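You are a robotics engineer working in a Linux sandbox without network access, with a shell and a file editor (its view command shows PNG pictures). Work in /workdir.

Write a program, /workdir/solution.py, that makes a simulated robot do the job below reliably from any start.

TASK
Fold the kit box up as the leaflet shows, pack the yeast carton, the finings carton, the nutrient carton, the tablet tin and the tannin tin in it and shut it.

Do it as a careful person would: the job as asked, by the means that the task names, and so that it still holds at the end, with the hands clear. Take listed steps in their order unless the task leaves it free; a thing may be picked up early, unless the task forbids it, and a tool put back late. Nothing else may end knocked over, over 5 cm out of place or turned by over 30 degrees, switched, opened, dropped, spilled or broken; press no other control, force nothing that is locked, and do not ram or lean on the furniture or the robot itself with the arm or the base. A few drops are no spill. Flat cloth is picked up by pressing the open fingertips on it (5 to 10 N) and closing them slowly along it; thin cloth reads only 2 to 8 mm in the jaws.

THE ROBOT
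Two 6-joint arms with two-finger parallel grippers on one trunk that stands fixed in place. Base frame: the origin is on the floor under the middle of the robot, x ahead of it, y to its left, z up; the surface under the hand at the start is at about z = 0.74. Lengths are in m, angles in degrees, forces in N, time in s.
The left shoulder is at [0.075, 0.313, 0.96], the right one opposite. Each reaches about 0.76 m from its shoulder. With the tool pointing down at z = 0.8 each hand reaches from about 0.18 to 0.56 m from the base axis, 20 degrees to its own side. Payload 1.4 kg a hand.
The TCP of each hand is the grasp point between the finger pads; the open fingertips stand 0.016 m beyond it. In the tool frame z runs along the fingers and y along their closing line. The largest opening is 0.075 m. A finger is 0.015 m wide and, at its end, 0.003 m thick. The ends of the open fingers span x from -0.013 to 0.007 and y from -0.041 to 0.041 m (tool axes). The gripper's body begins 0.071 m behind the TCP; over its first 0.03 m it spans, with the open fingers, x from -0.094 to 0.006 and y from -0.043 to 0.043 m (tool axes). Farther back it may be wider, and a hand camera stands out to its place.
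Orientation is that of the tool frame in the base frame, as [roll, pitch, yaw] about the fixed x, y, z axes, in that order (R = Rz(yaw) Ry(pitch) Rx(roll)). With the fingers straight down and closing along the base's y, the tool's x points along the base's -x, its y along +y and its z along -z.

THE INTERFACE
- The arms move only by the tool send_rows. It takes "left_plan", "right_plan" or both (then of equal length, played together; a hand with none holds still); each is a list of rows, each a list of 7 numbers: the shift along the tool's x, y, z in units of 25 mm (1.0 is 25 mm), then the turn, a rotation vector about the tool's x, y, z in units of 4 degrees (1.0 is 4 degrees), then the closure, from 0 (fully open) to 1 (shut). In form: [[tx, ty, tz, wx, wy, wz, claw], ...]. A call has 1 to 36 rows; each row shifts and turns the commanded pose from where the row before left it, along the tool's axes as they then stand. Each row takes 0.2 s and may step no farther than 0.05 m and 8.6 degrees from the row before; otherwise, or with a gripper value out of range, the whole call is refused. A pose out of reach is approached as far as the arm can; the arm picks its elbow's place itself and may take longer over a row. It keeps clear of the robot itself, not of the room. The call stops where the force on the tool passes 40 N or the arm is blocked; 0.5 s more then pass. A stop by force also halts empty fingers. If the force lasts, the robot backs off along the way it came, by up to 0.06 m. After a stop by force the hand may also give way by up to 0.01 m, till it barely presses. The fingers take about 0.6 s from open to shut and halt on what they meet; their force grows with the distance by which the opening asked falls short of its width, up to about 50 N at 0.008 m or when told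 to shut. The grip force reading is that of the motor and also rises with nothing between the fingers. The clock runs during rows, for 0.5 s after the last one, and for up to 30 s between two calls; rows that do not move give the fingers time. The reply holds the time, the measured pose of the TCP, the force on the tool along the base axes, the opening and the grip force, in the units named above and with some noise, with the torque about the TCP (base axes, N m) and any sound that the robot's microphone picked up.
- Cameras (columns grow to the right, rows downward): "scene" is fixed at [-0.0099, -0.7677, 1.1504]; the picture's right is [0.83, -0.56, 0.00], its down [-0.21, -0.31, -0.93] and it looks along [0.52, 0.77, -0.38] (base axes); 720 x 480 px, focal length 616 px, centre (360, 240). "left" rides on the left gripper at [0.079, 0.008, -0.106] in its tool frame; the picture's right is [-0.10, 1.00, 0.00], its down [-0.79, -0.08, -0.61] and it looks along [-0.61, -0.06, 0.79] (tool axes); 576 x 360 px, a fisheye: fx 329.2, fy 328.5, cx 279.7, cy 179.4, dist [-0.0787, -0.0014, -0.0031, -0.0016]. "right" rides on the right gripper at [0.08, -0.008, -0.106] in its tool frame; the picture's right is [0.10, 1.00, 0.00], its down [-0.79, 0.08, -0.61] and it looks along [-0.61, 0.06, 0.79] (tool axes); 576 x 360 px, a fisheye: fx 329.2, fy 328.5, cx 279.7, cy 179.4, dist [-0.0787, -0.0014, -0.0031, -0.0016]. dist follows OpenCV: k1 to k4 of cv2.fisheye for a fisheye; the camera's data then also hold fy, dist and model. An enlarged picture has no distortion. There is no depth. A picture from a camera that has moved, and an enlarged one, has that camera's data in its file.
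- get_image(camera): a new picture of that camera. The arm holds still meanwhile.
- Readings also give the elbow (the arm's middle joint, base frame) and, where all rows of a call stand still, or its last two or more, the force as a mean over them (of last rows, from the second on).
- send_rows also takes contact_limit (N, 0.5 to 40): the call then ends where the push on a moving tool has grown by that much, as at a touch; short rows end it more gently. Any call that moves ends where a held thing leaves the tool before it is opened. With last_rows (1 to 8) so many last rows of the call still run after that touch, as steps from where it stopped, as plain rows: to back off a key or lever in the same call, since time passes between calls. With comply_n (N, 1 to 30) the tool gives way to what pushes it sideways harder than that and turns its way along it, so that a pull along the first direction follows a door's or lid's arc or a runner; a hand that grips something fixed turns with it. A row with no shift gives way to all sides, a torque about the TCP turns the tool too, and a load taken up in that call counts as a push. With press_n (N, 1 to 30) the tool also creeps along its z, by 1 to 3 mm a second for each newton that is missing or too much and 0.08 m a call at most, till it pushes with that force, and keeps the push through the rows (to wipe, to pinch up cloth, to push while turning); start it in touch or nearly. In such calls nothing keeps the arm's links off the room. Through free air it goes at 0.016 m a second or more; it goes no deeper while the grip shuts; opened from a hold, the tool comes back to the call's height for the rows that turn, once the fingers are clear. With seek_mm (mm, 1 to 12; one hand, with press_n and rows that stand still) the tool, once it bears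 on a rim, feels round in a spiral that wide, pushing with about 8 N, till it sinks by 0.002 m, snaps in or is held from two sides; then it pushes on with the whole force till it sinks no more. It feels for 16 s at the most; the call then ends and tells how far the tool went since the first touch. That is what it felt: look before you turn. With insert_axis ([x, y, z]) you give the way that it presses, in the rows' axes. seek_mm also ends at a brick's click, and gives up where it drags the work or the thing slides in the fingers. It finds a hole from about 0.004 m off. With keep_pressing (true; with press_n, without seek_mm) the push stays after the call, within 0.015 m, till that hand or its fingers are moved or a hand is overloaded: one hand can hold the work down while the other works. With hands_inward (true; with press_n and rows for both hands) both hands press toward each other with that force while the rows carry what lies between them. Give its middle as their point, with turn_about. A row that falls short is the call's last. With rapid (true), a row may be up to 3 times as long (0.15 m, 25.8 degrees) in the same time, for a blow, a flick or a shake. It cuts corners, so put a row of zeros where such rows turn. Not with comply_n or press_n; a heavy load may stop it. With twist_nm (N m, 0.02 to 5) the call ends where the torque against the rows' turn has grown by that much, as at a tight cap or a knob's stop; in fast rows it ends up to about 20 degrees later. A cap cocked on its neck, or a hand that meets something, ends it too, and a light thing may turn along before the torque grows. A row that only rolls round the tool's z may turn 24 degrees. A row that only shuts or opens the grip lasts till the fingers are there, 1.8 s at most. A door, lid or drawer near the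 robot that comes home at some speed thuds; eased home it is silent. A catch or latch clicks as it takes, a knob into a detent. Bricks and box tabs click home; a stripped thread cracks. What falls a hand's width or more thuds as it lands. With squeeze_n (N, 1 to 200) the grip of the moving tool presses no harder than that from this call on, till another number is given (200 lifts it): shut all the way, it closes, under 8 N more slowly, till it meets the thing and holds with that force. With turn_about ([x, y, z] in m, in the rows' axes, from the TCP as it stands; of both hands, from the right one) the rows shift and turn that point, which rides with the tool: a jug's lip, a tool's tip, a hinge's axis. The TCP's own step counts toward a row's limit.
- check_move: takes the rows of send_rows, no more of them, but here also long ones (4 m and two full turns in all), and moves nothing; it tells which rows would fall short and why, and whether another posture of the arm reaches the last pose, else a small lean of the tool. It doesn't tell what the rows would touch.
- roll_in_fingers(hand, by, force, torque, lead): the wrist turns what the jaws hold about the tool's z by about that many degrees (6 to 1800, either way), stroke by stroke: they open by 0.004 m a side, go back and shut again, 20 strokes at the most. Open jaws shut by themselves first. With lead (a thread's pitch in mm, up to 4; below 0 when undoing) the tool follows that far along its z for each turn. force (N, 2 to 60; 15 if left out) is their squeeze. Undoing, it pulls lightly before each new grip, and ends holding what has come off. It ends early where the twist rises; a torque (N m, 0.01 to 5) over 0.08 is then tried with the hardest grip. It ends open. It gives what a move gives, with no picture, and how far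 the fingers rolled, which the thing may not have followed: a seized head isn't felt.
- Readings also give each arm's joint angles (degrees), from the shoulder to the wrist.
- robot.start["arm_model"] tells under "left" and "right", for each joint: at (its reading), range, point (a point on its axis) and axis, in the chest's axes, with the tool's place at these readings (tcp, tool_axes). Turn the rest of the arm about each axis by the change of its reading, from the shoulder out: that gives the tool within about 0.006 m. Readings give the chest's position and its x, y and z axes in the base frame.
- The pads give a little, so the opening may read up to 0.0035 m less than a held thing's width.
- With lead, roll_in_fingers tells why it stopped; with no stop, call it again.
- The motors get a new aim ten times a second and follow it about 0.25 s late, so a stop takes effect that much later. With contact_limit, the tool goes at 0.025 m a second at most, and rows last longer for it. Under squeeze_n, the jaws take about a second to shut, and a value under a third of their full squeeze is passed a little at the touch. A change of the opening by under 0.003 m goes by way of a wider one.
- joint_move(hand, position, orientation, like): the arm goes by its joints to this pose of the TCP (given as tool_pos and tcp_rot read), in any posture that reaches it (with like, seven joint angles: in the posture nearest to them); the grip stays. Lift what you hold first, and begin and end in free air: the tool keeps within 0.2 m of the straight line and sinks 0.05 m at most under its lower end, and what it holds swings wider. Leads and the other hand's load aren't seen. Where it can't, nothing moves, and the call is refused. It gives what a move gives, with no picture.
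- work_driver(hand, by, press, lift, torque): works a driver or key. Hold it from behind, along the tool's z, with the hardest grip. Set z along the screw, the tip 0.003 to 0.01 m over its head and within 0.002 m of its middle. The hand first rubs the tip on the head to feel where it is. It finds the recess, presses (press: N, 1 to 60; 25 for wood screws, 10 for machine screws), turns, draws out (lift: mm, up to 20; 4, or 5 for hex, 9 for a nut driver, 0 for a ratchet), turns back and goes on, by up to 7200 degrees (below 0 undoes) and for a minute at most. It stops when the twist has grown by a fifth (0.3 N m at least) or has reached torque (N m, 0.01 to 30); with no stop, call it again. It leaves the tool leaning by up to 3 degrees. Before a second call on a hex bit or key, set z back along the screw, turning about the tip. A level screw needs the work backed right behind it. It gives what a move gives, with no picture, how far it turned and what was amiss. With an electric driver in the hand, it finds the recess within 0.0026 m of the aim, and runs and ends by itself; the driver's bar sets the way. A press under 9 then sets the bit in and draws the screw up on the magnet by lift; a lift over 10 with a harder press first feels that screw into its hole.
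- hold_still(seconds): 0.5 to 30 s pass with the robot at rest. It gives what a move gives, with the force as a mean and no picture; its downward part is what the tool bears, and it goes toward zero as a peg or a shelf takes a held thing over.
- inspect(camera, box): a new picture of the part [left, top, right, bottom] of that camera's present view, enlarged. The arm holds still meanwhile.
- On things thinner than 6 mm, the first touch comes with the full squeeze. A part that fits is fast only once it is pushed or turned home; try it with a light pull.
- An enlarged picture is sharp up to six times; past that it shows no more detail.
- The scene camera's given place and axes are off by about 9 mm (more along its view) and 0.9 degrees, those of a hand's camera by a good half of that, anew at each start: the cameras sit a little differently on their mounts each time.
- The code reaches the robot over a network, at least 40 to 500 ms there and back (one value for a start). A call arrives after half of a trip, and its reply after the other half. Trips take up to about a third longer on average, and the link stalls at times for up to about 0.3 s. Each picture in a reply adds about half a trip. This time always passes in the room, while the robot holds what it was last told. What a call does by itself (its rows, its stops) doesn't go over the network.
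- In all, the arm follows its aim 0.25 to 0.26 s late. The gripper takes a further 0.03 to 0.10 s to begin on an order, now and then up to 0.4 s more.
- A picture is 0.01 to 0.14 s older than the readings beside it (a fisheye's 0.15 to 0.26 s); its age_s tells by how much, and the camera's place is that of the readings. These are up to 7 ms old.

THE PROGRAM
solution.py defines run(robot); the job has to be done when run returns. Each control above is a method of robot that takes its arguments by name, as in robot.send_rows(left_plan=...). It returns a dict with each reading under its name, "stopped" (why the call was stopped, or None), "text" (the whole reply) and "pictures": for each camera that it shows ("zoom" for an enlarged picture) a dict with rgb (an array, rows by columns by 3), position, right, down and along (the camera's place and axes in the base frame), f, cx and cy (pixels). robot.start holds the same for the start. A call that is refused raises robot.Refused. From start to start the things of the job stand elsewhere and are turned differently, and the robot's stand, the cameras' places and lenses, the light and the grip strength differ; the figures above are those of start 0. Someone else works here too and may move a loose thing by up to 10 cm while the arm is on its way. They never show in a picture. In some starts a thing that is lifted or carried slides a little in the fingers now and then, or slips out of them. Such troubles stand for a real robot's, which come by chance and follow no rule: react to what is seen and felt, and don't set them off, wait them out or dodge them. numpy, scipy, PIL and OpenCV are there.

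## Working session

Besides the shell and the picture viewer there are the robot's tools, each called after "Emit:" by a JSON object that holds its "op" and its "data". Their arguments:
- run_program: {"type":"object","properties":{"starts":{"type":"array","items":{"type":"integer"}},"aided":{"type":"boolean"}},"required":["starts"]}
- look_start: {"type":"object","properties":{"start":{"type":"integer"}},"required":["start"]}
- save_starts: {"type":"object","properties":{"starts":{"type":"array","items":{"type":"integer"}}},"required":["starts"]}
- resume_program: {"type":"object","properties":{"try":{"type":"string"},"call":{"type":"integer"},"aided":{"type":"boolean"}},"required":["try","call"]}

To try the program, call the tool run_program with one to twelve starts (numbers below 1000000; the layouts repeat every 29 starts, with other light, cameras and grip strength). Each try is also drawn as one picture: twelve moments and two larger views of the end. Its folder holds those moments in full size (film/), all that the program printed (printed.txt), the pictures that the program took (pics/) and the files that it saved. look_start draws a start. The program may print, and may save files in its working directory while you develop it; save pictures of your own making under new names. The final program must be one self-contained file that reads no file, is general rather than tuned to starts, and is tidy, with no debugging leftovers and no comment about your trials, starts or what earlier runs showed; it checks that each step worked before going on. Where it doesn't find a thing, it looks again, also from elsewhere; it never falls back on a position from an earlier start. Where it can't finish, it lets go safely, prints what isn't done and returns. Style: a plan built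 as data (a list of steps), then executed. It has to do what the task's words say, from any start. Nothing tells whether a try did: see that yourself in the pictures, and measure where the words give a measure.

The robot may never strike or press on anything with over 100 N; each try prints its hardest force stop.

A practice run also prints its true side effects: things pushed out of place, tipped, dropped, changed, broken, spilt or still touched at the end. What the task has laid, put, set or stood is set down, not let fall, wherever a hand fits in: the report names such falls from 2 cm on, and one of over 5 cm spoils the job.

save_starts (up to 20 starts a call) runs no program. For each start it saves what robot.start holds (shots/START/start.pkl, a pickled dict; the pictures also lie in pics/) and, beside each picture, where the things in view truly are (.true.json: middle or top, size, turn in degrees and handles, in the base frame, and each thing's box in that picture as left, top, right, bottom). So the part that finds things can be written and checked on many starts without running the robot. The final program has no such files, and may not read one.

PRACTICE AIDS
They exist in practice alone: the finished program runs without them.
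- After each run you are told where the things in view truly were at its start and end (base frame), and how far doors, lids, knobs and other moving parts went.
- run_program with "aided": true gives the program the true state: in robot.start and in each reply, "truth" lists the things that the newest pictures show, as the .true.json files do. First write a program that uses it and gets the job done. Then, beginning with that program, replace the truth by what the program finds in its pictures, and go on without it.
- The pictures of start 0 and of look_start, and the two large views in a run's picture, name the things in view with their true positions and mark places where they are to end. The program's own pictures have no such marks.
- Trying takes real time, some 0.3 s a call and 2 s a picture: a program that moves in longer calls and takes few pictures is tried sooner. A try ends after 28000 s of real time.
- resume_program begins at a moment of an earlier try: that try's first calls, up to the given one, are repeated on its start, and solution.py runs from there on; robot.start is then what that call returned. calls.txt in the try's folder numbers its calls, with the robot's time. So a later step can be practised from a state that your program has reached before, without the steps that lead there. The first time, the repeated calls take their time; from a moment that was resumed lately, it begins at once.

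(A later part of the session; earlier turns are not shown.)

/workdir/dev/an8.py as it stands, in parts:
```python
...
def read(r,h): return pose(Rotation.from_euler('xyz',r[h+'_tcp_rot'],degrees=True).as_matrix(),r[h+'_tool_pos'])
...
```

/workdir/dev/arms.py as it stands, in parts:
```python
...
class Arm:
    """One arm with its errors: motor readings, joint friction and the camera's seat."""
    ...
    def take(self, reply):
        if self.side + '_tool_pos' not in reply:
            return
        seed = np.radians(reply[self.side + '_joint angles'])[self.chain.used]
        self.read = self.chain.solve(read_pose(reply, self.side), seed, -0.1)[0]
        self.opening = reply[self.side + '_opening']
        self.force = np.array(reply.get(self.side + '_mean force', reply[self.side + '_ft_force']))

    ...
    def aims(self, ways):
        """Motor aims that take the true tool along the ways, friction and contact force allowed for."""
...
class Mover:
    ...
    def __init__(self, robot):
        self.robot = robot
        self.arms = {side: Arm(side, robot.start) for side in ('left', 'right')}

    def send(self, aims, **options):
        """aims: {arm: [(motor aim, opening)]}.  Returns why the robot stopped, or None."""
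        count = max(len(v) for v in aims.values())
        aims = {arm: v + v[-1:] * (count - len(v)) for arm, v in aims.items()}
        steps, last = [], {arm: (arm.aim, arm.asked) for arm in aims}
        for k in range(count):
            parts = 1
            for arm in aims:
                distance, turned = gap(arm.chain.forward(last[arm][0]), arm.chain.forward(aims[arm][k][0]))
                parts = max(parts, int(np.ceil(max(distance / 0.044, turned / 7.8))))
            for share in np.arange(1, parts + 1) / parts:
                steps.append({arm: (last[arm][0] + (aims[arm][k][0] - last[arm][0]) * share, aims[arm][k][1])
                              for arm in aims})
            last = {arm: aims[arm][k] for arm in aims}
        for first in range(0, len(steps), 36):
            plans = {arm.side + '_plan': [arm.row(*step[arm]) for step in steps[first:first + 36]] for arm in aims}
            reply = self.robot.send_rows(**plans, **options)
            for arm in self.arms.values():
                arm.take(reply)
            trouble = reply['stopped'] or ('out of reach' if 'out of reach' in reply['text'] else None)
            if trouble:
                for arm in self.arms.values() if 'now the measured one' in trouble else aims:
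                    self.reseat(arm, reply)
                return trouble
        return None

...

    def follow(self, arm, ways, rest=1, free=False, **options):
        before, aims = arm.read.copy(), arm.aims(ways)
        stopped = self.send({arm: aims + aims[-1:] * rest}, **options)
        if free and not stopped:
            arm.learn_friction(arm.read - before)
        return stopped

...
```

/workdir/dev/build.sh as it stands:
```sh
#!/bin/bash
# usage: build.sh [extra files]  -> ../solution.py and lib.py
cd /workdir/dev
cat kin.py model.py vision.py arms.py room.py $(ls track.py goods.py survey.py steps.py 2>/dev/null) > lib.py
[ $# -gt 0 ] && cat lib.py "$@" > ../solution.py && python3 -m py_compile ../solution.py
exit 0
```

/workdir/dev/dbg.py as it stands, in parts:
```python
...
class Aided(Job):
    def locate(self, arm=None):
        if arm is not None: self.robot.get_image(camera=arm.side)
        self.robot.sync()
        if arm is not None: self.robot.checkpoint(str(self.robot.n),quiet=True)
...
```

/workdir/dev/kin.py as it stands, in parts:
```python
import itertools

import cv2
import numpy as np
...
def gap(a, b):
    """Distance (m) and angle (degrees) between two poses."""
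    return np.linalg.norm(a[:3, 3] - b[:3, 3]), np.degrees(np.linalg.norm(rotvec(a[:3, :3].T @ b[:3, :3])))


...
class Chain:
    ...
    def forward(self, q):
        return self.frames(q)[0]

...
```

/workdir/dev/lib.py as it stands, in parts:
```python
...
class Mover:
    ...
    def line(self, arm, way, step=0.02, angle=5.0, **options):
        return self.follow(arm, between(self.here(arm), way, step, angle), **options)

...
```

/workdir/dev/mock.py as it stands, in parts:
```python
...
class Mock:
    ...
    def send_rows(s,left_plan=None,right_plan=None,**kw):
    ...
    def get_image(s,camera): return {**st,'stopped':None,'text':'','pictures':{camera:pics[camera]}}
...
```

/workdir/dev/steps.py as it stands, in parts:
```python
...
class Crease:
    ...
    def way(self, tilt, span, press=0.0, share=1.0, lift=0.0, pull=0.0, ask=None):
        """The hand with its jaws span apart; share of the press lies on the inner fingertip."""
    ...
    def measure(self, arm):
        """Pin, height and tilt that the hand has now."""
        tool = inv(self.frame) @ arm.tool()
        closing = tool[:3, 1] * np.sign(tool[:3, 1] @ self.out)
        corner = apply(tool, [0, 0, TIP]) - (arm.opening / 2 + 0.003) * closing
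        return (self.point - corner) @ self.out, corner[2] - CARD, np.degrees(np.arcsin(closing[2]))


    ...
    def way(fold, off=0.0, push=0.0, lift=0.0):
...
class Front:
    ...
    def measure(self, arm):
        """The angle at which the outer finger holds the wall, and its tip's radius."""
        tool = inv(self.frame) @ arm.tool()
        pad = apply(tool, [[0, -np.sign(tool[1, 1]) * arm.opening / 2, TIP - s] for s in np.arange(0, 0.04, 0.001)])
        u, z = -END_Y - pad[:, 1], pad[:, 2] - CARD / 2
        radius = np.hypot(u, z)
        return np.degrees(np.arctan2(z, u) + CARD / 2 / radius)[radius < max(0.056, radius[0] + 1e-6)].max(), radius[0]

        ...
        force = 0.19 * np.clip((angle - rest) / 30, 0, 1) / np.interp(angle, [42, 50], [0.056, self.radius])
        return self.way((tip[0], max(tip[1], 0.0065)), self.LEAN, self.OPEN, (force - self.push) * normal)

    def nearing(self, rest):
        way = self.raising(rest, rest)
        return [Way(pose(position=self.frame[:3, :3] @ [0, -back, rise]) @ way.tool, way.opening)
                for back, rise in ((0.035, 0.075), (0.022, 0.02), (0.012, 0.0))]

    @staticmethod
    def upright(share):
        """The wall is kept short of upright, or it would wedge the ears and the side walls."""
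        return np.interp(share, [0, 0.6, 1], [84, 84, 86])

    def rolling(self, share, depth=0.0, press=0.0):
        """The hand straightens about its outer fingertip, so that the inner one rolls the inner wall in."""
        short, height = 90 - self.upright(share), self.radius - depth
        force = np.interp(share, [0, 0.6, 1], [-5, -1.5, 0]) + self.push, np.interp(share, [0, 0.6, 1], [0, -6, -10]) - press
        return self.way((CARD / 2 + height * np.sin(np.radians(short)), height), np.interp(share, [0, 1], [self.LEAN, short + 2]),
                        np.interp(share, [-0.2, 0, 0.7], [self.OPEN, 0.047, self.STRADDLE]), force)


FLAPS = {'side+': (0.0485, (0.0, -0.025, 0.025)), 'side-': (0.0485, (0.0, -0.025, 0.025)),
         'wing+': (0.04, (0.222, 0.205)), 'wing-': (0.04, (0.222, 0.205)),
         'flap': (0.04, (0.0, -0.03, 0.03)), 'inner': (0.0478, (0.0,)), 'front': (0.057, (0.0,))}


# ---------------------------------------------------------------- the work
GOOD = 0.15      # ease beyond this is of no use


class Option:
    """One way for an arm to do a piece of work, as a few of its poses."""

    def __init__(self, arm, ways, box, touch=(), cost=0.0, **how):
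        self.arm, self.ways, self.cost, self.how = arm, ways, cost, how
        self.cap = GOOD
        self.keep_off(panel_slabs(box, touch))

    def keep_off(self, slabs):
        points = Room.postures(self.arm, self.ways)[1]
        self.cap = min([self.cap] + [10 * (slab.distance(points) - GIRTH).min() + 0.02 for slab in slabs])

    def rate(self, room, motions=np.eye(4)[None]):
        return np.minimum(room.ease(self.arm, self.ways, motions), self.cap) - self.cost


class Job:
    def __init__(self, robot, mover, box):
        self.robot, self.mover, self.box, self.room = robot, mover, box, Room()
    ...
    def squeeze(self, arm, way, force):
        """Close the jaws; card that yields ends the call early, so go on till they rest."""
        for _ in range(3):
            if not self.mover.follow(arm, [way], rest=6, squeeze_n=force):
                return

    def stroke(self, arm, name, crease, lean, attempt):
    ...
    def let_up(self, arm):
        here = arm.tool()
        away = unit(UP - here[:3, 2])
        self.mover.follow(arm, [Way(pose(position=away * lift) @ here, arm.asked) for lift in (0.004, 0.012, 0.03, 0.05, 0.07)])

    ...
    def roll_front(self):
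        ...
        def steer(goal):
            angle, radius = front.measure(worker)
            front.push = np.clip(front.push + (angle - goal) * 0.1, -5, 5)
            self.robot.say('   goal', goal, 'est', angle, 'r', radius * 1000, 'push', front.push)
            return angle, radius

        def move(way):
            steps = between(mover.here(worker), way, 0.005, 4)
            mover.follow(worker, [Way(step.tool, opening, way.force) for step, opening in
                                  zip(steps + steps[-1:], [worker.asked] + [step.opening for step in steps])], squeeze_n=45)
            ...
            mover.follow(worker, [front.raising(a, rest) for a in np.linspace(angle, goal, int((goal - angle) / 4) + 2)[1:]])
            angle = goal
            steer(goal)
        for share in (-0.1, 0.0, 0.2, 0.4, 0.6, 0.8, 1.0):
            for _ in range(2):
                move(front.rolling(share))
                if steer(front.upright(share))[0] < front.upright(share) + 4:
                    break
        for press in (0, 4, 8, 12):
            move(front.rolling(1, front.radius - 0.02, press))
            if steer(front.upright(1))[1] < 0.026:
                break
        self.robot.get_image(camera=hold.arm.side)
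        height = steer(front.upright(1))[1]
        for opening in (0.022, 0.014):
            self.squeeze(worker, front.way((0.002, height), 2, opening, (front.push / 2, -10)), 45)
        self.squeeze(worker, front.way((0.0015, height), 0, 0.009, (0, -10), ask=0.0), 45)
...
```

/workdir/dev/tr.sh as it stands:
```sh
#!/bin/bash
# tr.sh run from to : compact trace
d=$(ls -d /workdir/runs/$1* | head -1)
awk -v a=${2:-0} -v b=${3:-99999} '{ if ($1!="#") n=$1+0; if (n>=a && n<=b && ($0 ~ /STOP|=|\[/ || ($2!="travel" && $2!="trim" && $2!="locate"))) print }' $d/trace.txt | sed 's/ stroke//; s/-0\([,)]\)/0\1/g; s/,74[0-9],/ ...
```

View /workdir/pics/m.png

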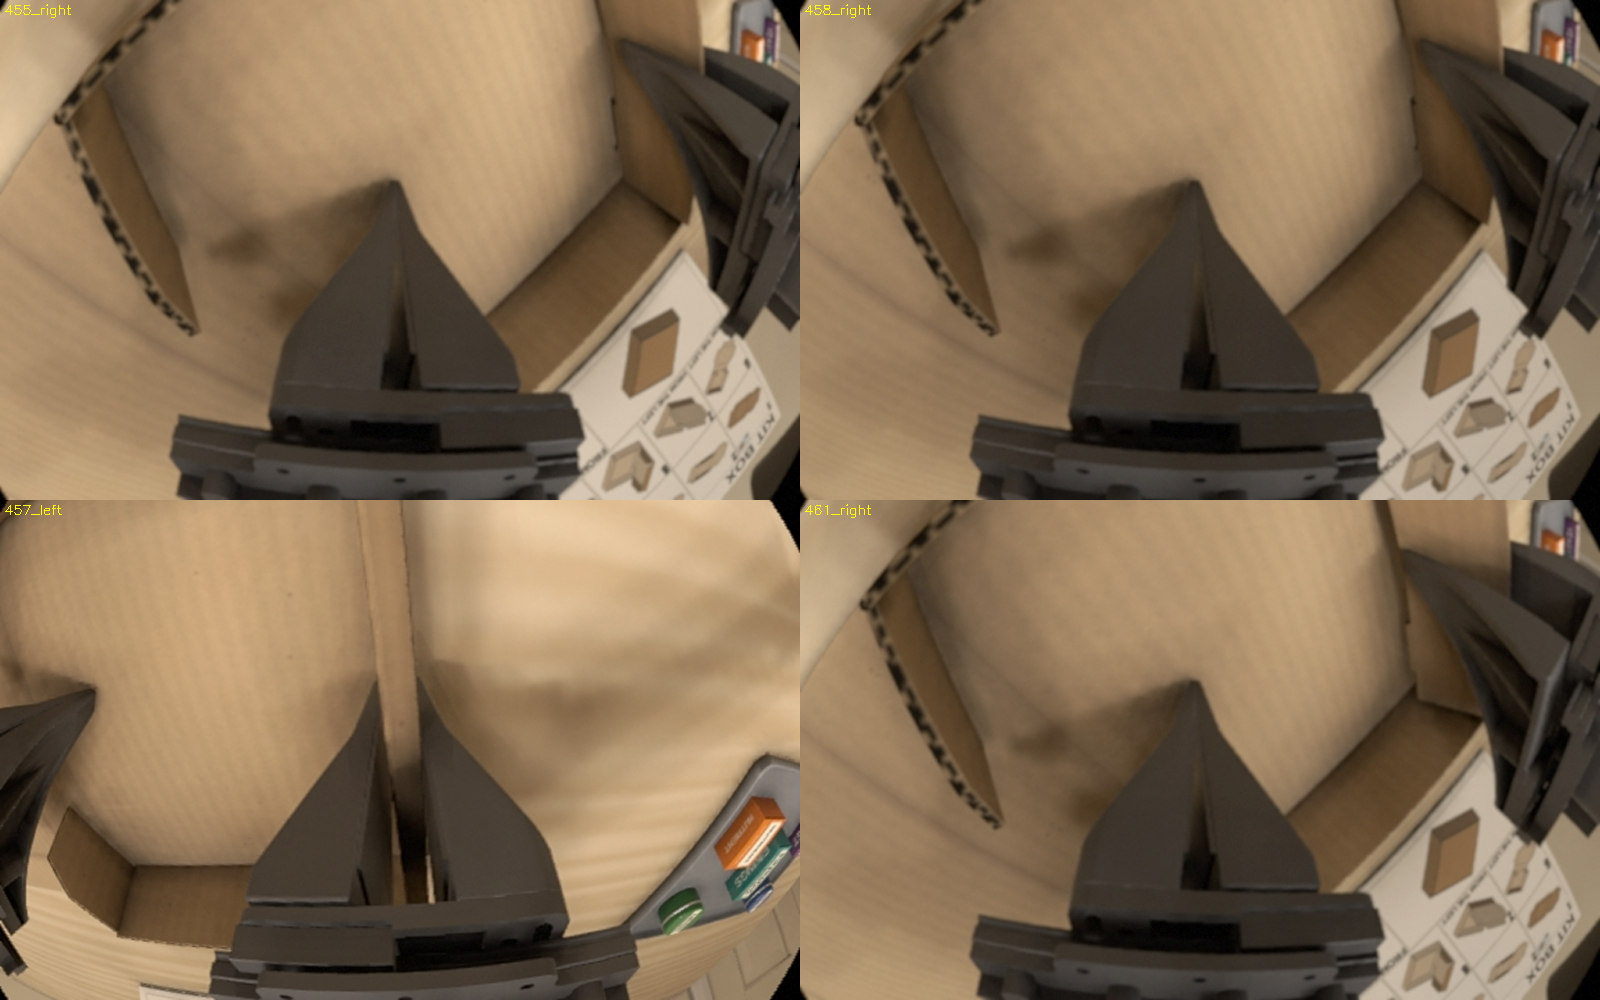

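```bash
cd /workdir/dev
./tr.sh 043 300 354 170; grep -l "top=" ../runs/*/trace.txt
```

```text
302 R(0,-165,2) m(0,-2,1) z(0,2) F(0,2,16) o64.8 g0
303 R(0,-166,2) m(0,0,0) z(0,2) F(1,2,25) o64.8 g0
304 squeeze R(0,-158,2) m(0,-1,0) z(-1,2) F(-2,-4,19) o51.6 g17 box=425,-226,-164,0
305 R(0,-159,2) m(0,-2,0) z(-1,2) F(0,-3,17) o50.7 g16
306 R(0,-159,2) m(0,-2,0) z(-1,2) F(0,-3,18) o50.7 g17
307 R(7,-158,17) m(-3,-1,-9) z(-1,-25) F(0,2,6) o40.6 g0 box=436,-232,-164,0 side-=81 STOP row 9 (right hand): the held thing left
308 R(8,-155,12) m(-1,1,-2) z(0,-24) F(0,1,6) o40.5 g0 side-=80 fe-=66
309 R(13,-167,49) m(4,-4,-2) z(1,2) F(2,1,0) o64.6 g0 box=437,-234,-164,0
311 R(1,-162,4) m(0,1,-4) z(0,5) F(3,1,0) o64.6 g0
314 R(0,-167,2) m(0,-4,1) z(0,2) F(-2,-2,18) o64.6 g0
315 R(0,-167,2) m(0,0,0) z(0,2) F(-1,-1,24) o64.6 g0
316 squeeze R(-1,-159,2) m(-1,-2,0) z(-1,2) F(-1,-4,19) o49.9 g17 box=436,-231,-164,0
317 R(-1,-159,2) m(-1,-3,0) z(-1,2) F(-1,-4,20) o49.8 g18
318 R(0,-159,2) m(0,-3,0) z(-1,2) F(-2,-4,19) o49.8 g17
319 R(0,-153,22) m(0,5,-2) z(0,-47) F(1,-4,10) o42.9 g11 box=436,-239,-165,0 top=11 inner=40 fe-=60
320 R(0,-160,14) m(-1,-2,0) z(0,-25) F(0,-1,4) o42.0 g6 top=2 inner=26 fe-=58
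321 R(9,-175,51) m(8,-5,0) z(1,1) F(3,1,0) o67.1 g0 box=437,-242,-165,0 inner=17 top=0
323 R(0,-168,10) m(0,-5,1) z(0,4) F(1,0,0) o64.0 g0
326 R(0,-161,2) m(0,2,1) z(0,2) F(-1,0,16) o63.9 g0
327 R(2,-161,1) m(2,1,-1) z(0,2) F(-1,-1,26) o63.9 g0
328 squeeze R(0,-155,1) m(1,2,-1) z(-1,2) F(-2,-5,21) o53.1 g16 box=436,-240,-165,0
329 R(0,-156,2) m(0,1,-1) z(-1,2) F(-1,-4,22) o53.1 g15
330 R(0,-156,2) m(0,1,-1) z(-1,2) F(-2,-4,21) o52.9 g17
331 R(-1,-151,22) m(-1,9,-3) z(0,-47) F(1,-2,8) o39.7 g8 box=437,-254,-166,0 top=8 inner=62
332 squeeze R(-2,-148,27) m(-1,-1,10) z(0,-50) F(1,-3,11) o29.9 g7 top=6 inner=73
333 squeeze R(-1,-141,32) m(0,2,19) z(0,-51) F(2,-1,14) o19.7 g10 top=4 inner=88
334 squeeze R(2,-128,16) m(3,8,6) z(0,-49) F(1,0,11) o7.5 g1 box=436,-252,-166,0 top=6 inner=129 fe-=71 STOP row 5 (right hand): the held thing left
335 squeeze R(-1,-130,7) m(0,5,-2) z(0,-49) F(5,1,11) o7.5 g0 fe-=69
336 squeeze R(1,-130,8) m(1,2,2) z(0,-50) F(2,-4,10) o2.5 g31 box=440,-252,-165,0 inner=131 fe-=71
337 R(-1,-139,11) m(2,-4,8) z(0,5) F(2,0,10) o2.2 g30 box=440,-255,-164,0 inner=85 top=0
338 R(6,-137,46) m(6,7,-5) z(1,0) F(0,-1,0) o26.4 g0 box=441,-257,-165,0 inner=75
# {box: (441, -257, 741, -165.0, 0), side+: 79.1, front ear+: 76.1, back ear+: 68.7, front: 0.8, inner: 74.9, side-: 79.6, wing-: 1.3, back ear-: 74.2, front ear-: 70.1}
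# front right 49 [0.11] [  0.  -81.5   0. ] [1. 0. 0.]
342 R(-6,-126,28) m(-6,-2,-3) z(-2,3) F(-1,1,0) o74.8 g0
343 R(-1,-113,9) m(-2,2,1) z(-1,3) F(0,0,1) o74.8 g0
346 R(0,-115,2) m(0,0,1) z(0,2) F(0,2,13) o74.8 g0
347 R(0,-114,1) m(0,1,-1) z(0,2) F(-1,2,24) o74.7 g0
348 squeeze R(-1,-107,1) m(0,-2,-1) z(0,2) F(-1,-3,19) o60.8 g16 box=440,-254,-165,0 top=4 inner=86
349 R(0,-108,1) m(0,-2,-1) z(0,2) F(-1,-3,19) o60.6 g16
350 R(0,-108,1) m(0,-2,-1) z(0,2) F(-1,-3,18) o60.7 g16
351 R(-1,-100,25) m(-1,4,-4) z(0,-48) F(1,-3,8) o50.7 g8 box=442,-262,-165,0 front=49 top=6 inner=88 side-=75 fe-=74
352 R(-2,-108,17) m(-1,-1,1) z(0,-27) F(-2,0,4) o50.2 g4 front=28 top=4 fe-=71
353 R(5,-120,49) m(5,-2,-3) z(1,0) F(1,0,-1) o74.2 g0 box=443,-265,-165,0 front=22 top=2 inner=75
# {box: (443, -265, 742, -165.0, 0), side+: 78.1, front ear+: 77.0, back ear+: 68.7, front: 22.2, top: 1.5, inner: 75.3, side-: 74.7, wing-: 1.3, back ear-: 74.1, front e
# arrange [-0.45] [0.14] [-60.  60.   0.] 0.00
../runs/033_start12/trace.txt
../runs/035_start12/trace.txt
../runs/039_start12/trace.txt
../runs/042_start12/trace.txt
../runs/043_start12/trace.txt
../runs/044_start12/trace.txt
../runs/045_start12/trace.txt
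```

```bash
cd /workdir/dev; for r in 035 039 040 041 042; do echo == $r; grep -E "top=|inner=" ../runs/${r}*/trace.txt | sed 's/ stroke//; s/m([^)]*)//; s/box=[^ ]*//' | cut -c1-130 | head -24; done
```

```text
== 035
242 R(15,-153,17)  z(1,-46) F(1,2,13) o40.1 g0  inner=5 side-=74 fe-=116
267 R(5,-155,18)  z(1,-46) F(-1,1,12) o40.0 g0  top=-2 inner=12 side-=73 fe-=116
277 R(4,-157,19)  z(1,-47) F(0,0,10) o39.7 g0  top=-4 side-=74 fe-=115
279 R(5,-172,53)  z(0,-0) F(3,3,-0) o63.6 g0  top=-1 inner=16
290 R(5,-158,22)  z(1,-42) F(-0,2,2) o42.4 g0  inner=23 side-=69 fe-=109 STOP row 12 (right hand): the held thing lef
291 R(3,-158,10)  z(1,-18) F(2,1,4) o38.4 g0 inner=19 fe-=75
303 roll_fron L(29,-154,23)  z(0,46) F(-1,-3,-0) o0.0 g45 front=5 top=5 inner=38
304 roll_fron L(29,-133,55)  z(0,46) F(0,-3,-2) o0.0 g44 front=32 top=7
306 roll_fron L(31,-76,77)  z(0,46) F(2,-4,1) o0.0 g45 fe+=86 front=82 inner=35 fe-=86
308 roll_fron L(31,-63,72)  z(-0,47) F(3,-4,3) o29.0 g0 fe+=104 front=95 top=5 inner=33 fe-=104
312 roll_fron L(28,-50,53)  z(-1,36) F(2,-3,6) o46.1 g1 side+=59 fe+=148 front=110 top=7 inner=40 side-=60
313 roll_fron L(27,-45,44)  z(-1,26) F(1,-4,6) o44.3 g1 side+=51 fe+=156 front=117 top=10 inner=47 side-=51
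316 roll_fron L(27,-42,36)  z(-1,14) F(3,-7,7) o39.2 g2  side+=45 fe+=159 front=122 top=16 inner=57 side-=45
317 roll_fron L(26,-39,33)  z(-1,5) F(3,-7,6) o36.2 g7 side+=38 fe+=154 front=126 top=14 inner=66 side-=38
318 roll_fron L(26,-43,32)  z(-1,6) F(-1,-1,10) o24.4 g10 side+=35 fe+=159 front=127 top=12 inner=76 side-=35
321 squeeze L(25,-44,43)  z(-1,8) F(-1,-1,9) o0.1 g9  side+=33 fe+=148 front=129 top=8 inner=43 side-=33 STOP row 7 (left hand): t
325 roll_fron L(23,-56,41)  z(-1,6) F(-0,1,8) o30.0 g1 inner=48
326 roll_fron L(28,-84,79)  z(1,-1) F(0,0,-1) o30.0 g0  side+=51 fe+=95 front=86 top=4 inner=41 side-=52
== 039
216 turn_ear L(97,-95,28)  z(-9,11) F(4,-10,3) o0.1 g0  side+=104 fe+=22 front=-4 top=2
226 turn_ear R(88,-69,30)  z(-0,-0) F(-1,-2,0) o0.2 g16  side+=84 fe+=138 top=0
306 R(-0,-149,20)  z(-0,-47) F(1,-1,10) o46.5 g0  inner=12 side-=72 fe-=136
330 bear L(8,-171,43)  z(1,47) F(0,-2,-2) o0.1 g0  front=13 top=7 inner=22
331 bear L(8,-170,45)  z(-1,41) F(0,-1,-2) o0.1 g0  inner=24
332 bear L(-8,-119,116)  z(-5,52) F(0,-0,0) o0.1 g0  front=7 inner=13 top=0
== 040
== 041
== 042
316 R(-1,-152,22)  z(0,-47) F(1,-2,13) o43.2 g16 top=10 inner=41 fe-=60
317 R(-1,-160,15)  z(-0,-27) F(-1,0,7) o42.3 g10  top=2 inner=28 fe-=58
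318 R(-0,-171,53)  z(-1,-0) F(3,2,0) o67.0 g0 inner=18 top=0
326 R(-4,-151,22)  z(-0,-48) F(-0,-2,12) o40.0 g11 top=7 inner=63
327 squeeze R(-2,-149,26)  z(1,-51) F(1,0,14) o31.8 g14 top=4 inner=74
328 squeeze R(-1,-146,30)  z(1,-52) F(4,2,17) o24.0 g19 inner=84
329 squeeze R(-1,-134,31)  z(2,-54) F(4,3,17) o14.0 g11  top=2 inner=108
330 squeeze R(-2,-125,17)  z(2,-52) F(1,-2,11) o3.1 g4  fe+=73 top=4 inner=137 fe-=73 STOP row 5 (right hand): the held thing left
333 R(-2,-139,15)  z(-1,3) F(2,1,9) o3.2 g6 fe+=70 inner=87 fe-=64 top=0
334 R(10,-141,47)  z(1,2) F(-2,-2,-1) o27.3 g0 inner=79
353 squeeze L(1,-140,27)  z(0,11) F(-0,-0,1) o2.6 g16 inner=77
354 bear L(1,-132,48)  z(0,2) F(1,-2,-5) o2.5 g20 front=23 inner=64
355 bear L(1,-122,60)  z(0,-8) F(1,-2,-4) o2.5 g20 front=37 inner=59
356 bear L(0,-106,69)  z(-0,-18) F(1,-3,-7) o2.5 g20 front=51 inner=55 fe-=71
357 lift_fron L(0,-130,48)  z(0,-1) F(1,3,0) o2.5 g20 front=24 inner=66 fe-=64
375 bear L(-27,-58,64)  z(1,45) F(1,-5,-1) o58.0 g2 side+=69 fe+=104 front=93 inner=64 fe-=104
377 bear L(-26,-57,57)  z(-1,34) F(1,-9,5) o44.9 g0 top=2 inner=62
378 bear L(-25,-55,55)  z(-0,28) F(-2,-13,14) o44.9 g16 side+=71 fe+=116 inner=70 side-=71 fe-=116
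380 bear L(-25,-55,57)  z(0,19) F(-1,-12,19) o36.2 g7 fe+=119 top=4 inner=72
384 bear L(-26,-56,57)  z(-1,10) F(-1,-10,23) o33.0 g26 side+=74 inner=75
385 bear L(-26,-60,58)  z(-0,6) F(-1,-8,25) o24.5 g0 fe+=127 top=7 side-=75 fe-=124
392 roll_fron L(-26,-54,59)  z(1,6) F(-1,-1,13) o29.7 g0 fe+=118 front=96 top=4 side-=74 fe-=119
393 roll_fron L(-26,-81,83)  z(0,-1) F(-1,1,-2) o30.0 g0 fe+=77 front=56 top=2 inner=80 fe-=77
```

```bash
cd /workdir/dev; head -12 kin.py; python3 - <<'EOF'
s=open('arms.py').read()
a=s.index('    def send(self, aims, **options):'); b=s.index('    def follow(self')
s=s[:a]+'''    @staticmethod
    def short_steps(steps):
        """Split steps, each {arm: (motor aim, opening)}, so that no row is too long."""
        out, last = [], {arm: arm.aim for arm in steps[0]}
        for step in steps:
            gaps = [gap(arm.chain.forward(last[arm]), arm.chain.forward(aim)) for arm, (aim, _) in step.items()]
            parts = max(1, int(np.ceil(np.max(np.array(gaps) / (0.044, 7.8)))))
            out += [{arm: (last[arm] + (aim - last[arm]) * share, opening) for arm, (aim, opening) in step.items()}
                    for share in np.arange(1, parts + 1) / parts]
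            last = {arm: aim for arm, (aim, _) in step.items()}
        return out

    def send(self, aims, carrying=False, **options):
        """aims: {arm: [(motor aim, opening)]}.  Returns why the robot stopped, or None.

        Card that yields to the jaws is reported as a lost hold; unless something is carried, the rows then go on.
        """
        count = max(len(v) for v in aims.values())
        steps = self.short_steps([{arm: v[min(k, len(v) - 1)] for arm, v in aims.items()} for k in range(count)])
        idle = {arm: (arm.aim, arm.asked) for arm in self.arms.values() if arm not in aims}
        self.heard, lapses = '', 0
        while steps:
            reply = self.robot.send_rows(**{arm.side + '_plan': [arm.row(*step[arm]) for step in steps[:36]] for arm in steps[0]}, **options)
            self.heard += ' '.join(line for line in reply['text'].split('\\n') if 'click' in line)
            for arm in self.arms.values():
                arm.take(reply)
            trouble = reply['stopped'] or ('out of reach' if 'out of reach' in reply['text'] else None)
            if not trouble:
                steps = steps[36:]
            elif 'left the tool' in trouble and not carrying and lapses < 4:
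                row, lapses = int(re.search(r'row (\\d+)', trouble + ' row 1').group(1)), lapses + 1
                for arm in self.arms.values():
                    arm.aim = arm.read.copy()
                steps = self.short_steps([{**idle, **step} for step in steps[row - 1:] + steps[-1:]])
            else:
                for arm in self.arms.values() if 'now the measured one' in trouble else aims:
                    self.reseat(arm, reply)
                return trouble
        return None

    def reseat(self, arm, reply):
        """After a move was cut short, make the arm's present pose its aim again."""
        side = arm.side
        arm.aim, arm.goal = arm.read.copy(), arm.read.copy()
        arm.lean, arm.bearing = np.zeros((2, 6))
        if 'commanded pose is now the measured one' in (reply['stopped'] or ''):
            return
        try:
            arm.take(self.robot.joint_move(hand=side, position=reply[side + '_tool_pos'],
                                           orientation=reply[side + '_tcp_rot'], like=reply[side + '_joint angles']))
        except self.robot.Refused as refusal:
            print('refused', refusal)

'''+s[b:]
s=s.replace("        self.arms = {side: Arm(side, robot.start) for side in ('left', 'right')}\n","        self.arms = {side: Arm(side, robot.start) for side in ('left', 'right')}\n        self.heard = ''\n")
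open('arms.py','w').write(s)
k=open('kin.py').read()
if 'import re' not in k: k=k.replace('import itertools\n','import itertools\nimport re\n',1); open('kin.py','w').write(k)
s=open('steps.py').read()
s=s.replace('''        """Close the jaws; card that yields ends the call early, so go on till they rest."""
        for _ in range(3):
            if not self.mover.follow(arm, [way], rest=6, squeeze_n=force):
                return
''','''        self.mover.follow(arm, [way], rest=6, squeeze_n=force)
''')
open('steps.py','w').write(s)
EOF
sed -n 300,345p steps.py >/dev/null; ls ../runs/043_start12/ck_3*; grep -n "locate\|travel" ../runs/043_start12/trace.txt | sed -n '/:3[0-9][0-9] /p' | cut -c1-60
```

```text
import itertools

import cv2
import numpy as np
from scipy.ndimage import gaussian_filter1d, minimum_filter1d
from scipy.optimize import least_squares
from scipy.spatial import cKDTree
from scipy.spatial.transform import Rotation


# ---------------------------------------------------------------- geometry
UP = np.array([0.0, 0.0, 1.0])
../runs/043_start12/ck_310.pkl
../runs/043_start12/ck_322.pkl
../runs/043_start12/ck_339.pkl
../runs/043_start12/ck_341.pkl
../runs/043_start12/ck_354.pkl
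../runs/043_start12/ck_364.pkl
../runs/043_start12/ck_369.pkl
../runs/043_start12/ck_398.pkl
172:310 locate get_image
184:322 locate get_image
201:339 locate get_image
204:340 travel R(10,-117,55) m(10,7,-8) z(2,-0) F(-3,-1,-1) 
205:341 locate get_image
218:354 locate get_image
221:355 travel R(6,-120,118) m(6,-1,-2) z(1,1) F(-0,-0,-1) o
222:356 travel R(102,-2,128) m(-4,-1,4) z(-13,0) F(-2,1,-0) 
223:357 travel R(105,0,65) m(-1,0,1) z(-12,-0) F(0,1,2) o30.
230:364 locate get_image
232:365 travel R(-2,-14,54) m(-2,1,2) z(-24,-35) F(1,-1,1) o
233:366 travel R(3,-16,17) m(3,-1,0) z(-23,-36) F(0,-0,1) o0
235:368 travel L(-23,-133,107) m(2,-3,-2) z(0,43) F(-0,-0,1)
236:369 locate get_image
265:398 locate get_image
```

```bash
cd /workdir/dev; python3 - <<'EOF'
s=open('steps.py').read()
a=s.index("        for press in (0, 4, 8, 12):")
s=s[:a]+'''        for press in (3, 6, 9):
            if steer(front.upright(1))[1] < 0.039:
                break
            move(front.rolling(1, 0.002, press))
        height = steer(front.upright(1))[1]
        openings = np.linspace(front.STRADDLE, 0.009, 9)[1:]
        heights = np.linspace(height, 0.02, 9)[1:]
        for part in (slice(0, 4), slice(4, 8)):
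            mover.follow(worker, [front.way((0.003, z), 3, w, (front.push / 2, -14), ask=w + 0.003) for z, w in zip(heights[part], openings[part])], squeeze_n=45)
            steer(88)
        for squeeze, press in ((14, 16), (14, 22), (14, 28), (14, 33), (20, 33)):
            height = front.measure(worker)[1]
            mover.follow(worker, [front.way((0.0015, height - 0.001), 1, 0.009, (0, -press), ask=0.0)], rest=4, squeeze_n=squeeze)
            if mover.heard or height < 0.007:
                break
        self.robot.get_image(camera=hold.arm.side)
        height = front.measure(worker)[1]
        mover.follow(worker, [front.way((0.0015, height), 0, 0.009, ask=0.0)], rest=2)
        mover.follow(worker, [front.way((0.010, height), 0, 0.026)], rest=4)
        self.robot.get_image(camera=hold.arm.side)
        mover.line(worker, front.way((0.010, 0.09), 0, 0.026), free=True)
        self.let_up(hold.arm)
        self.locate(worker)
'''
open('steps.py','w').write(s)
EOF
./build.sh dbg.py state.py exp23.py; python3 mock.py runs/043_start12 354 2>&1 | tail -3
```

```text
roll_front () None 399
CHECKPOINT front call 399
mock calls 40
```

Emit:
{"op": "resume_program", "data": {"try": "043_start12", "call": 354, "aided": true}}

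```text
start 12: the program ran to its end; ended at 889 s after 48 calls; force stops 0; side effects: none; picture: runs/046_start12/film.png
truly, at the start (base frame, m): kit box middle [0.392, -0.08, 0.741], turned 173.0 degrees; yeast carton middle [0.502, 0.306, 0.754], turned -12.0 degrees; kit box inside top [0.392, -0.082, 0.743], turned 173.0 degrees; finings carton middle [0.528, 0.227, 0.755], turned -12.0 degrees; nutrient carton middle [0.472, 0.165, 0.755], turned -12.0 degrees; tablet tin middle [0.594, 0.287, 0.755], turned -12.0 degrees; tannin tin middle [0.564, 0.146, 0.755], turned -12.0 degrees; kit box right side middle [0.267, -0.064, 0.741], turned to 0.0 degrees (shut 90.0, open 0.0); kit box right front ear middle [0.281, 0.042, 0.741], turned to -0.0 degrees (shut 90.0, open 0.0); kit box right back ear middle [0.254, -0.169, 0.741], turned to 0.0 degrees (shut 90.0, open 0.0); kit box front wall middle [0.406, 0.025, 0.741], turned to -0.0 degrees (shut 90.0, open 0.0); kit box wall top middle [0.409, 0.053, 0.741], turned to -0.0 degrees (shut 90.0, open 0.0); kit box inner wall middle [0.413, 0.08, 0.741], turned to -0.0 degrees (shut 90.0, open 0.0); kit box back wall middle [0.379, -0.186, 0.741], turned to -0.0 degrees (shut 90.0, open 0.0); kit box right lid wing middle [0.251, -0.274, 0.741], turned to 0.0 degrees (shut 90.0, open 0.0); kit box left side middle [0.518, -0.096, 0.741], turned to 0.0 degrees (shut 90.0, open 0.0)
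truly, at the end (base frame, m): kit box middle [0.36, -0.173, 0.742], turned -175.0 degrees; yeast carton middle [0.502, 0.306, 0.754], turned -12.0 degrees; kit box inside top [0.36, -0.175, 0.743], turned -175.0 degrees; finings carton middle [0.528, 0.227, 0.755], turned -12.0 degrees; nutrient carton middle [0.472, 0.165, 0.755], turned -12.0 degrees; tablet tin middle [0.594, 0.287, 0.755], turned -12.0 degrees; tannin tin middle [0.564, 0.146, 0.755], turned -12.0 degrees; kit box inner wall middle [0.352, -0.082, 0.797], turned to 75.8 degrees (shut 90.0, open 0.0); kit box wall top middle [0.35, -0.061, 0.783], turned to 26.7 degrees (shut 90.0, open 0.0); kit box front wall middle [0.351, -0.077, 0.761], turned to 51.1 degrees (shut 90.0, open 0.0); kit box right back ear middle [0.289, -0.269, 0.77], turned to 68.6 degrees (shut 90.0, open 0.0); kit box back wall middle [0.37, -0.279, 0.742], turned to -0.0 degrees (shut 90.0, open 0.0); kit box right front ear middle [0.276, -0.098, 0.77], turned to 80.3 degrees (shut 90.0, open 0.0); kit box left front ear middle [0.43, -0.083, 0.771], turned to 78.9 degrees (shut 90.0, open 0.0); kit box right side middle [0.255, -0.183, 0.766], turned to 81.2 degrees (shut 90.0, open 0.0); kit box left back ear middle [0.448, -0.251, 0.77], turned to 74.0 degrees (shut 90.0, open 0.0)
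truly, parts that move: kit box right side turns from 90 (shut) to 0 (open) degrees: 0 at the start, 0 to 87.6 on the way, 81.2 at the end; kit box right front ear turns from 90 (shut) to 0 (open) degrees: -0 at the start, -0 to 92.9 on the way, 80.3 at the end; kit box right back ear turns from 90 (shut) to 0 (open) degrees: 0 at the start, 0 to 68.7 on the way, 68.6 at the end; kit box front wall turns from 90 (shut) to 0 (open) degrees: -0 at the start, -0 to 90.8 on the way, 51.1 at the end; kit box wall top turns from 90 (shut) to 0 (open) degrees: -0 at the start, -0 to 50.2 on the way, 26.7 at the end; kit box inner wall turns from 90 (shut) to 0 (open) degrees: -0 at the start, -0 to 125.6 on the way, 75.8 at the end; kit box back wall turns from 90 (shut) to 0 (open) degrees: -0 at the start, -1.1 to 0.2 on the way, -0 at the end; kit box right lid wing turns from 90 (shut) to 0 (open) degrees: 0 at the start, 0 to 0.1 on the way, 0.1 at the end
turn_ear ('front ear+',) True 354
turn_ear ('front ear-',) True 354
turn_ear ('back ear-',) True 354
turn_ear ('back ear+',) True 354
CHECKPOINT ears call 354
fold_flap ('inner', 70) True 354
CHECKPOINT top call 354
fold_flap ('front', 16) True 354
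CHECKPOINT lift call 354
roll_front () None 402
CHECKPOINT front call 402
```

```bash
cd /workdir/dev; ./tr.sh 046 384 500 190
```

```text
384 move L(-5,-68,53) m(-5,5,9) z(0,25) F(1,-1,9) o34.3 g4 side+=77 inner=85
#    goal 84.00 est 90.43 r 44.25 push 5.00
385 move L(-5,-70,52) m(-5,3,8) z(0,24) F(1,-1,9) o34.1 g3 fe+=89 front=88 top=2 inner=88 fe-=97
#    goal 84.00 est 88.38 r 43.59 push 5.00
386 move L(-5,-67,50) m(-5,5,9) z(-1,16) F(1,0,11) o32.6 g8 side+=79 fe+=93 front=91 inner=93 fe-=101
#    goal 85.00 est 91.84 r 44.35 push 5.00
387 move L(-5,-69,50) m(-5,4,9) z(-1,16) F(1,0,12) o32.3 g6 fe+=90 front=89 inner=96 fe-=99
#    goal 85.00 est 89.80 r 44.40 push 5.00
388 move L(-7,-66,49) m(-7,5,11) z(-1,8) F(1,0,14) o31.8 g2 fe+=92 front=91 inner=98 fe-=101
#    goal 86.00 est 92.45 r 45.79 push 5.00
389 move L(-7,-70,40) m(-7,1,1) z(-1,6) F(0,2,11) o31.7 g2 side+=83 fe+=90 top=10 inner=113 fe-=90
#    goal 86.00 est 86.47 r 36.69 push 5.00
#    goal 86.00 est 86.47 r 36.69 push 5.00
#    goal 86.00 est 86.47 r 36.69 push 5.00
390 roll_fron L(-8,-70,37) m(-8,6,7) z(-1,5) F(1,2,12) o24.3 g13 side+=84 top=14 inner=119
#    goal 88 est 93.80 r 34.20 push 5.00
391 roll_fron L(-8,-72,36) m(-8,9,15) z(-2,5) F(-1,5,18) o18.4 g37 top=21 inner=122
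#    goal 88 est 94.59 r 34.11 push 5.00
392 roll_fron L(-6,-71,37) m(-6,8,2) z(-1,3) F(1,-3,17) o16.1 g9 side+=86 top=26 inner=126
393 roll_fron L(-6,-72,33) m(-6,8,-2) z(-2,2) F(1,-2,21) o14.9 g10 top=34
394 roll_fron L(-6,-72,3) m(-6,7,-28) z(-2,1) F(-1,1,21) o14.1 g9 top=50 inner=122
395 roll_fron L(-5,-74,2) m(-5,6,-2) z(-2,1) F(-1,1,29) o14.1 g9
396 roll_fron get_image
397 roll_fron L(-5,-73,2) m(-5,6,-1) z(-2,1) F(2,-4,1) o14.1 g10
398 roll_fron L(-5,-71,2) m(-5,8,-1) z(-2,1) F(1,-2,1) o26.4 g1 top=41 inner=120
399 roll_fron get_image
400 roll_fron L(-4,-75,86) m(-3,4,-5) z(-1,0) F(1,-1,-2) o26.9 g0 side+=81 fe+=80 front=51 top=27 inner=76 fe-=79
401 let_up R(12,42,71) m(1,0,0) z(-17,-25) F(0,-1,-2) o0.0 g46 box=360,-173,-175,0
# {box: (360, -173, 742, -175.0, 0), side+: 81.2, front ear+: 80.3, back ear+: 68.6, front: 51.1, top: 26.7, inner: 75.8, side-: 74.7, wing-: 1.3, back ear-: 74.0, front ear-: 78.9}
```

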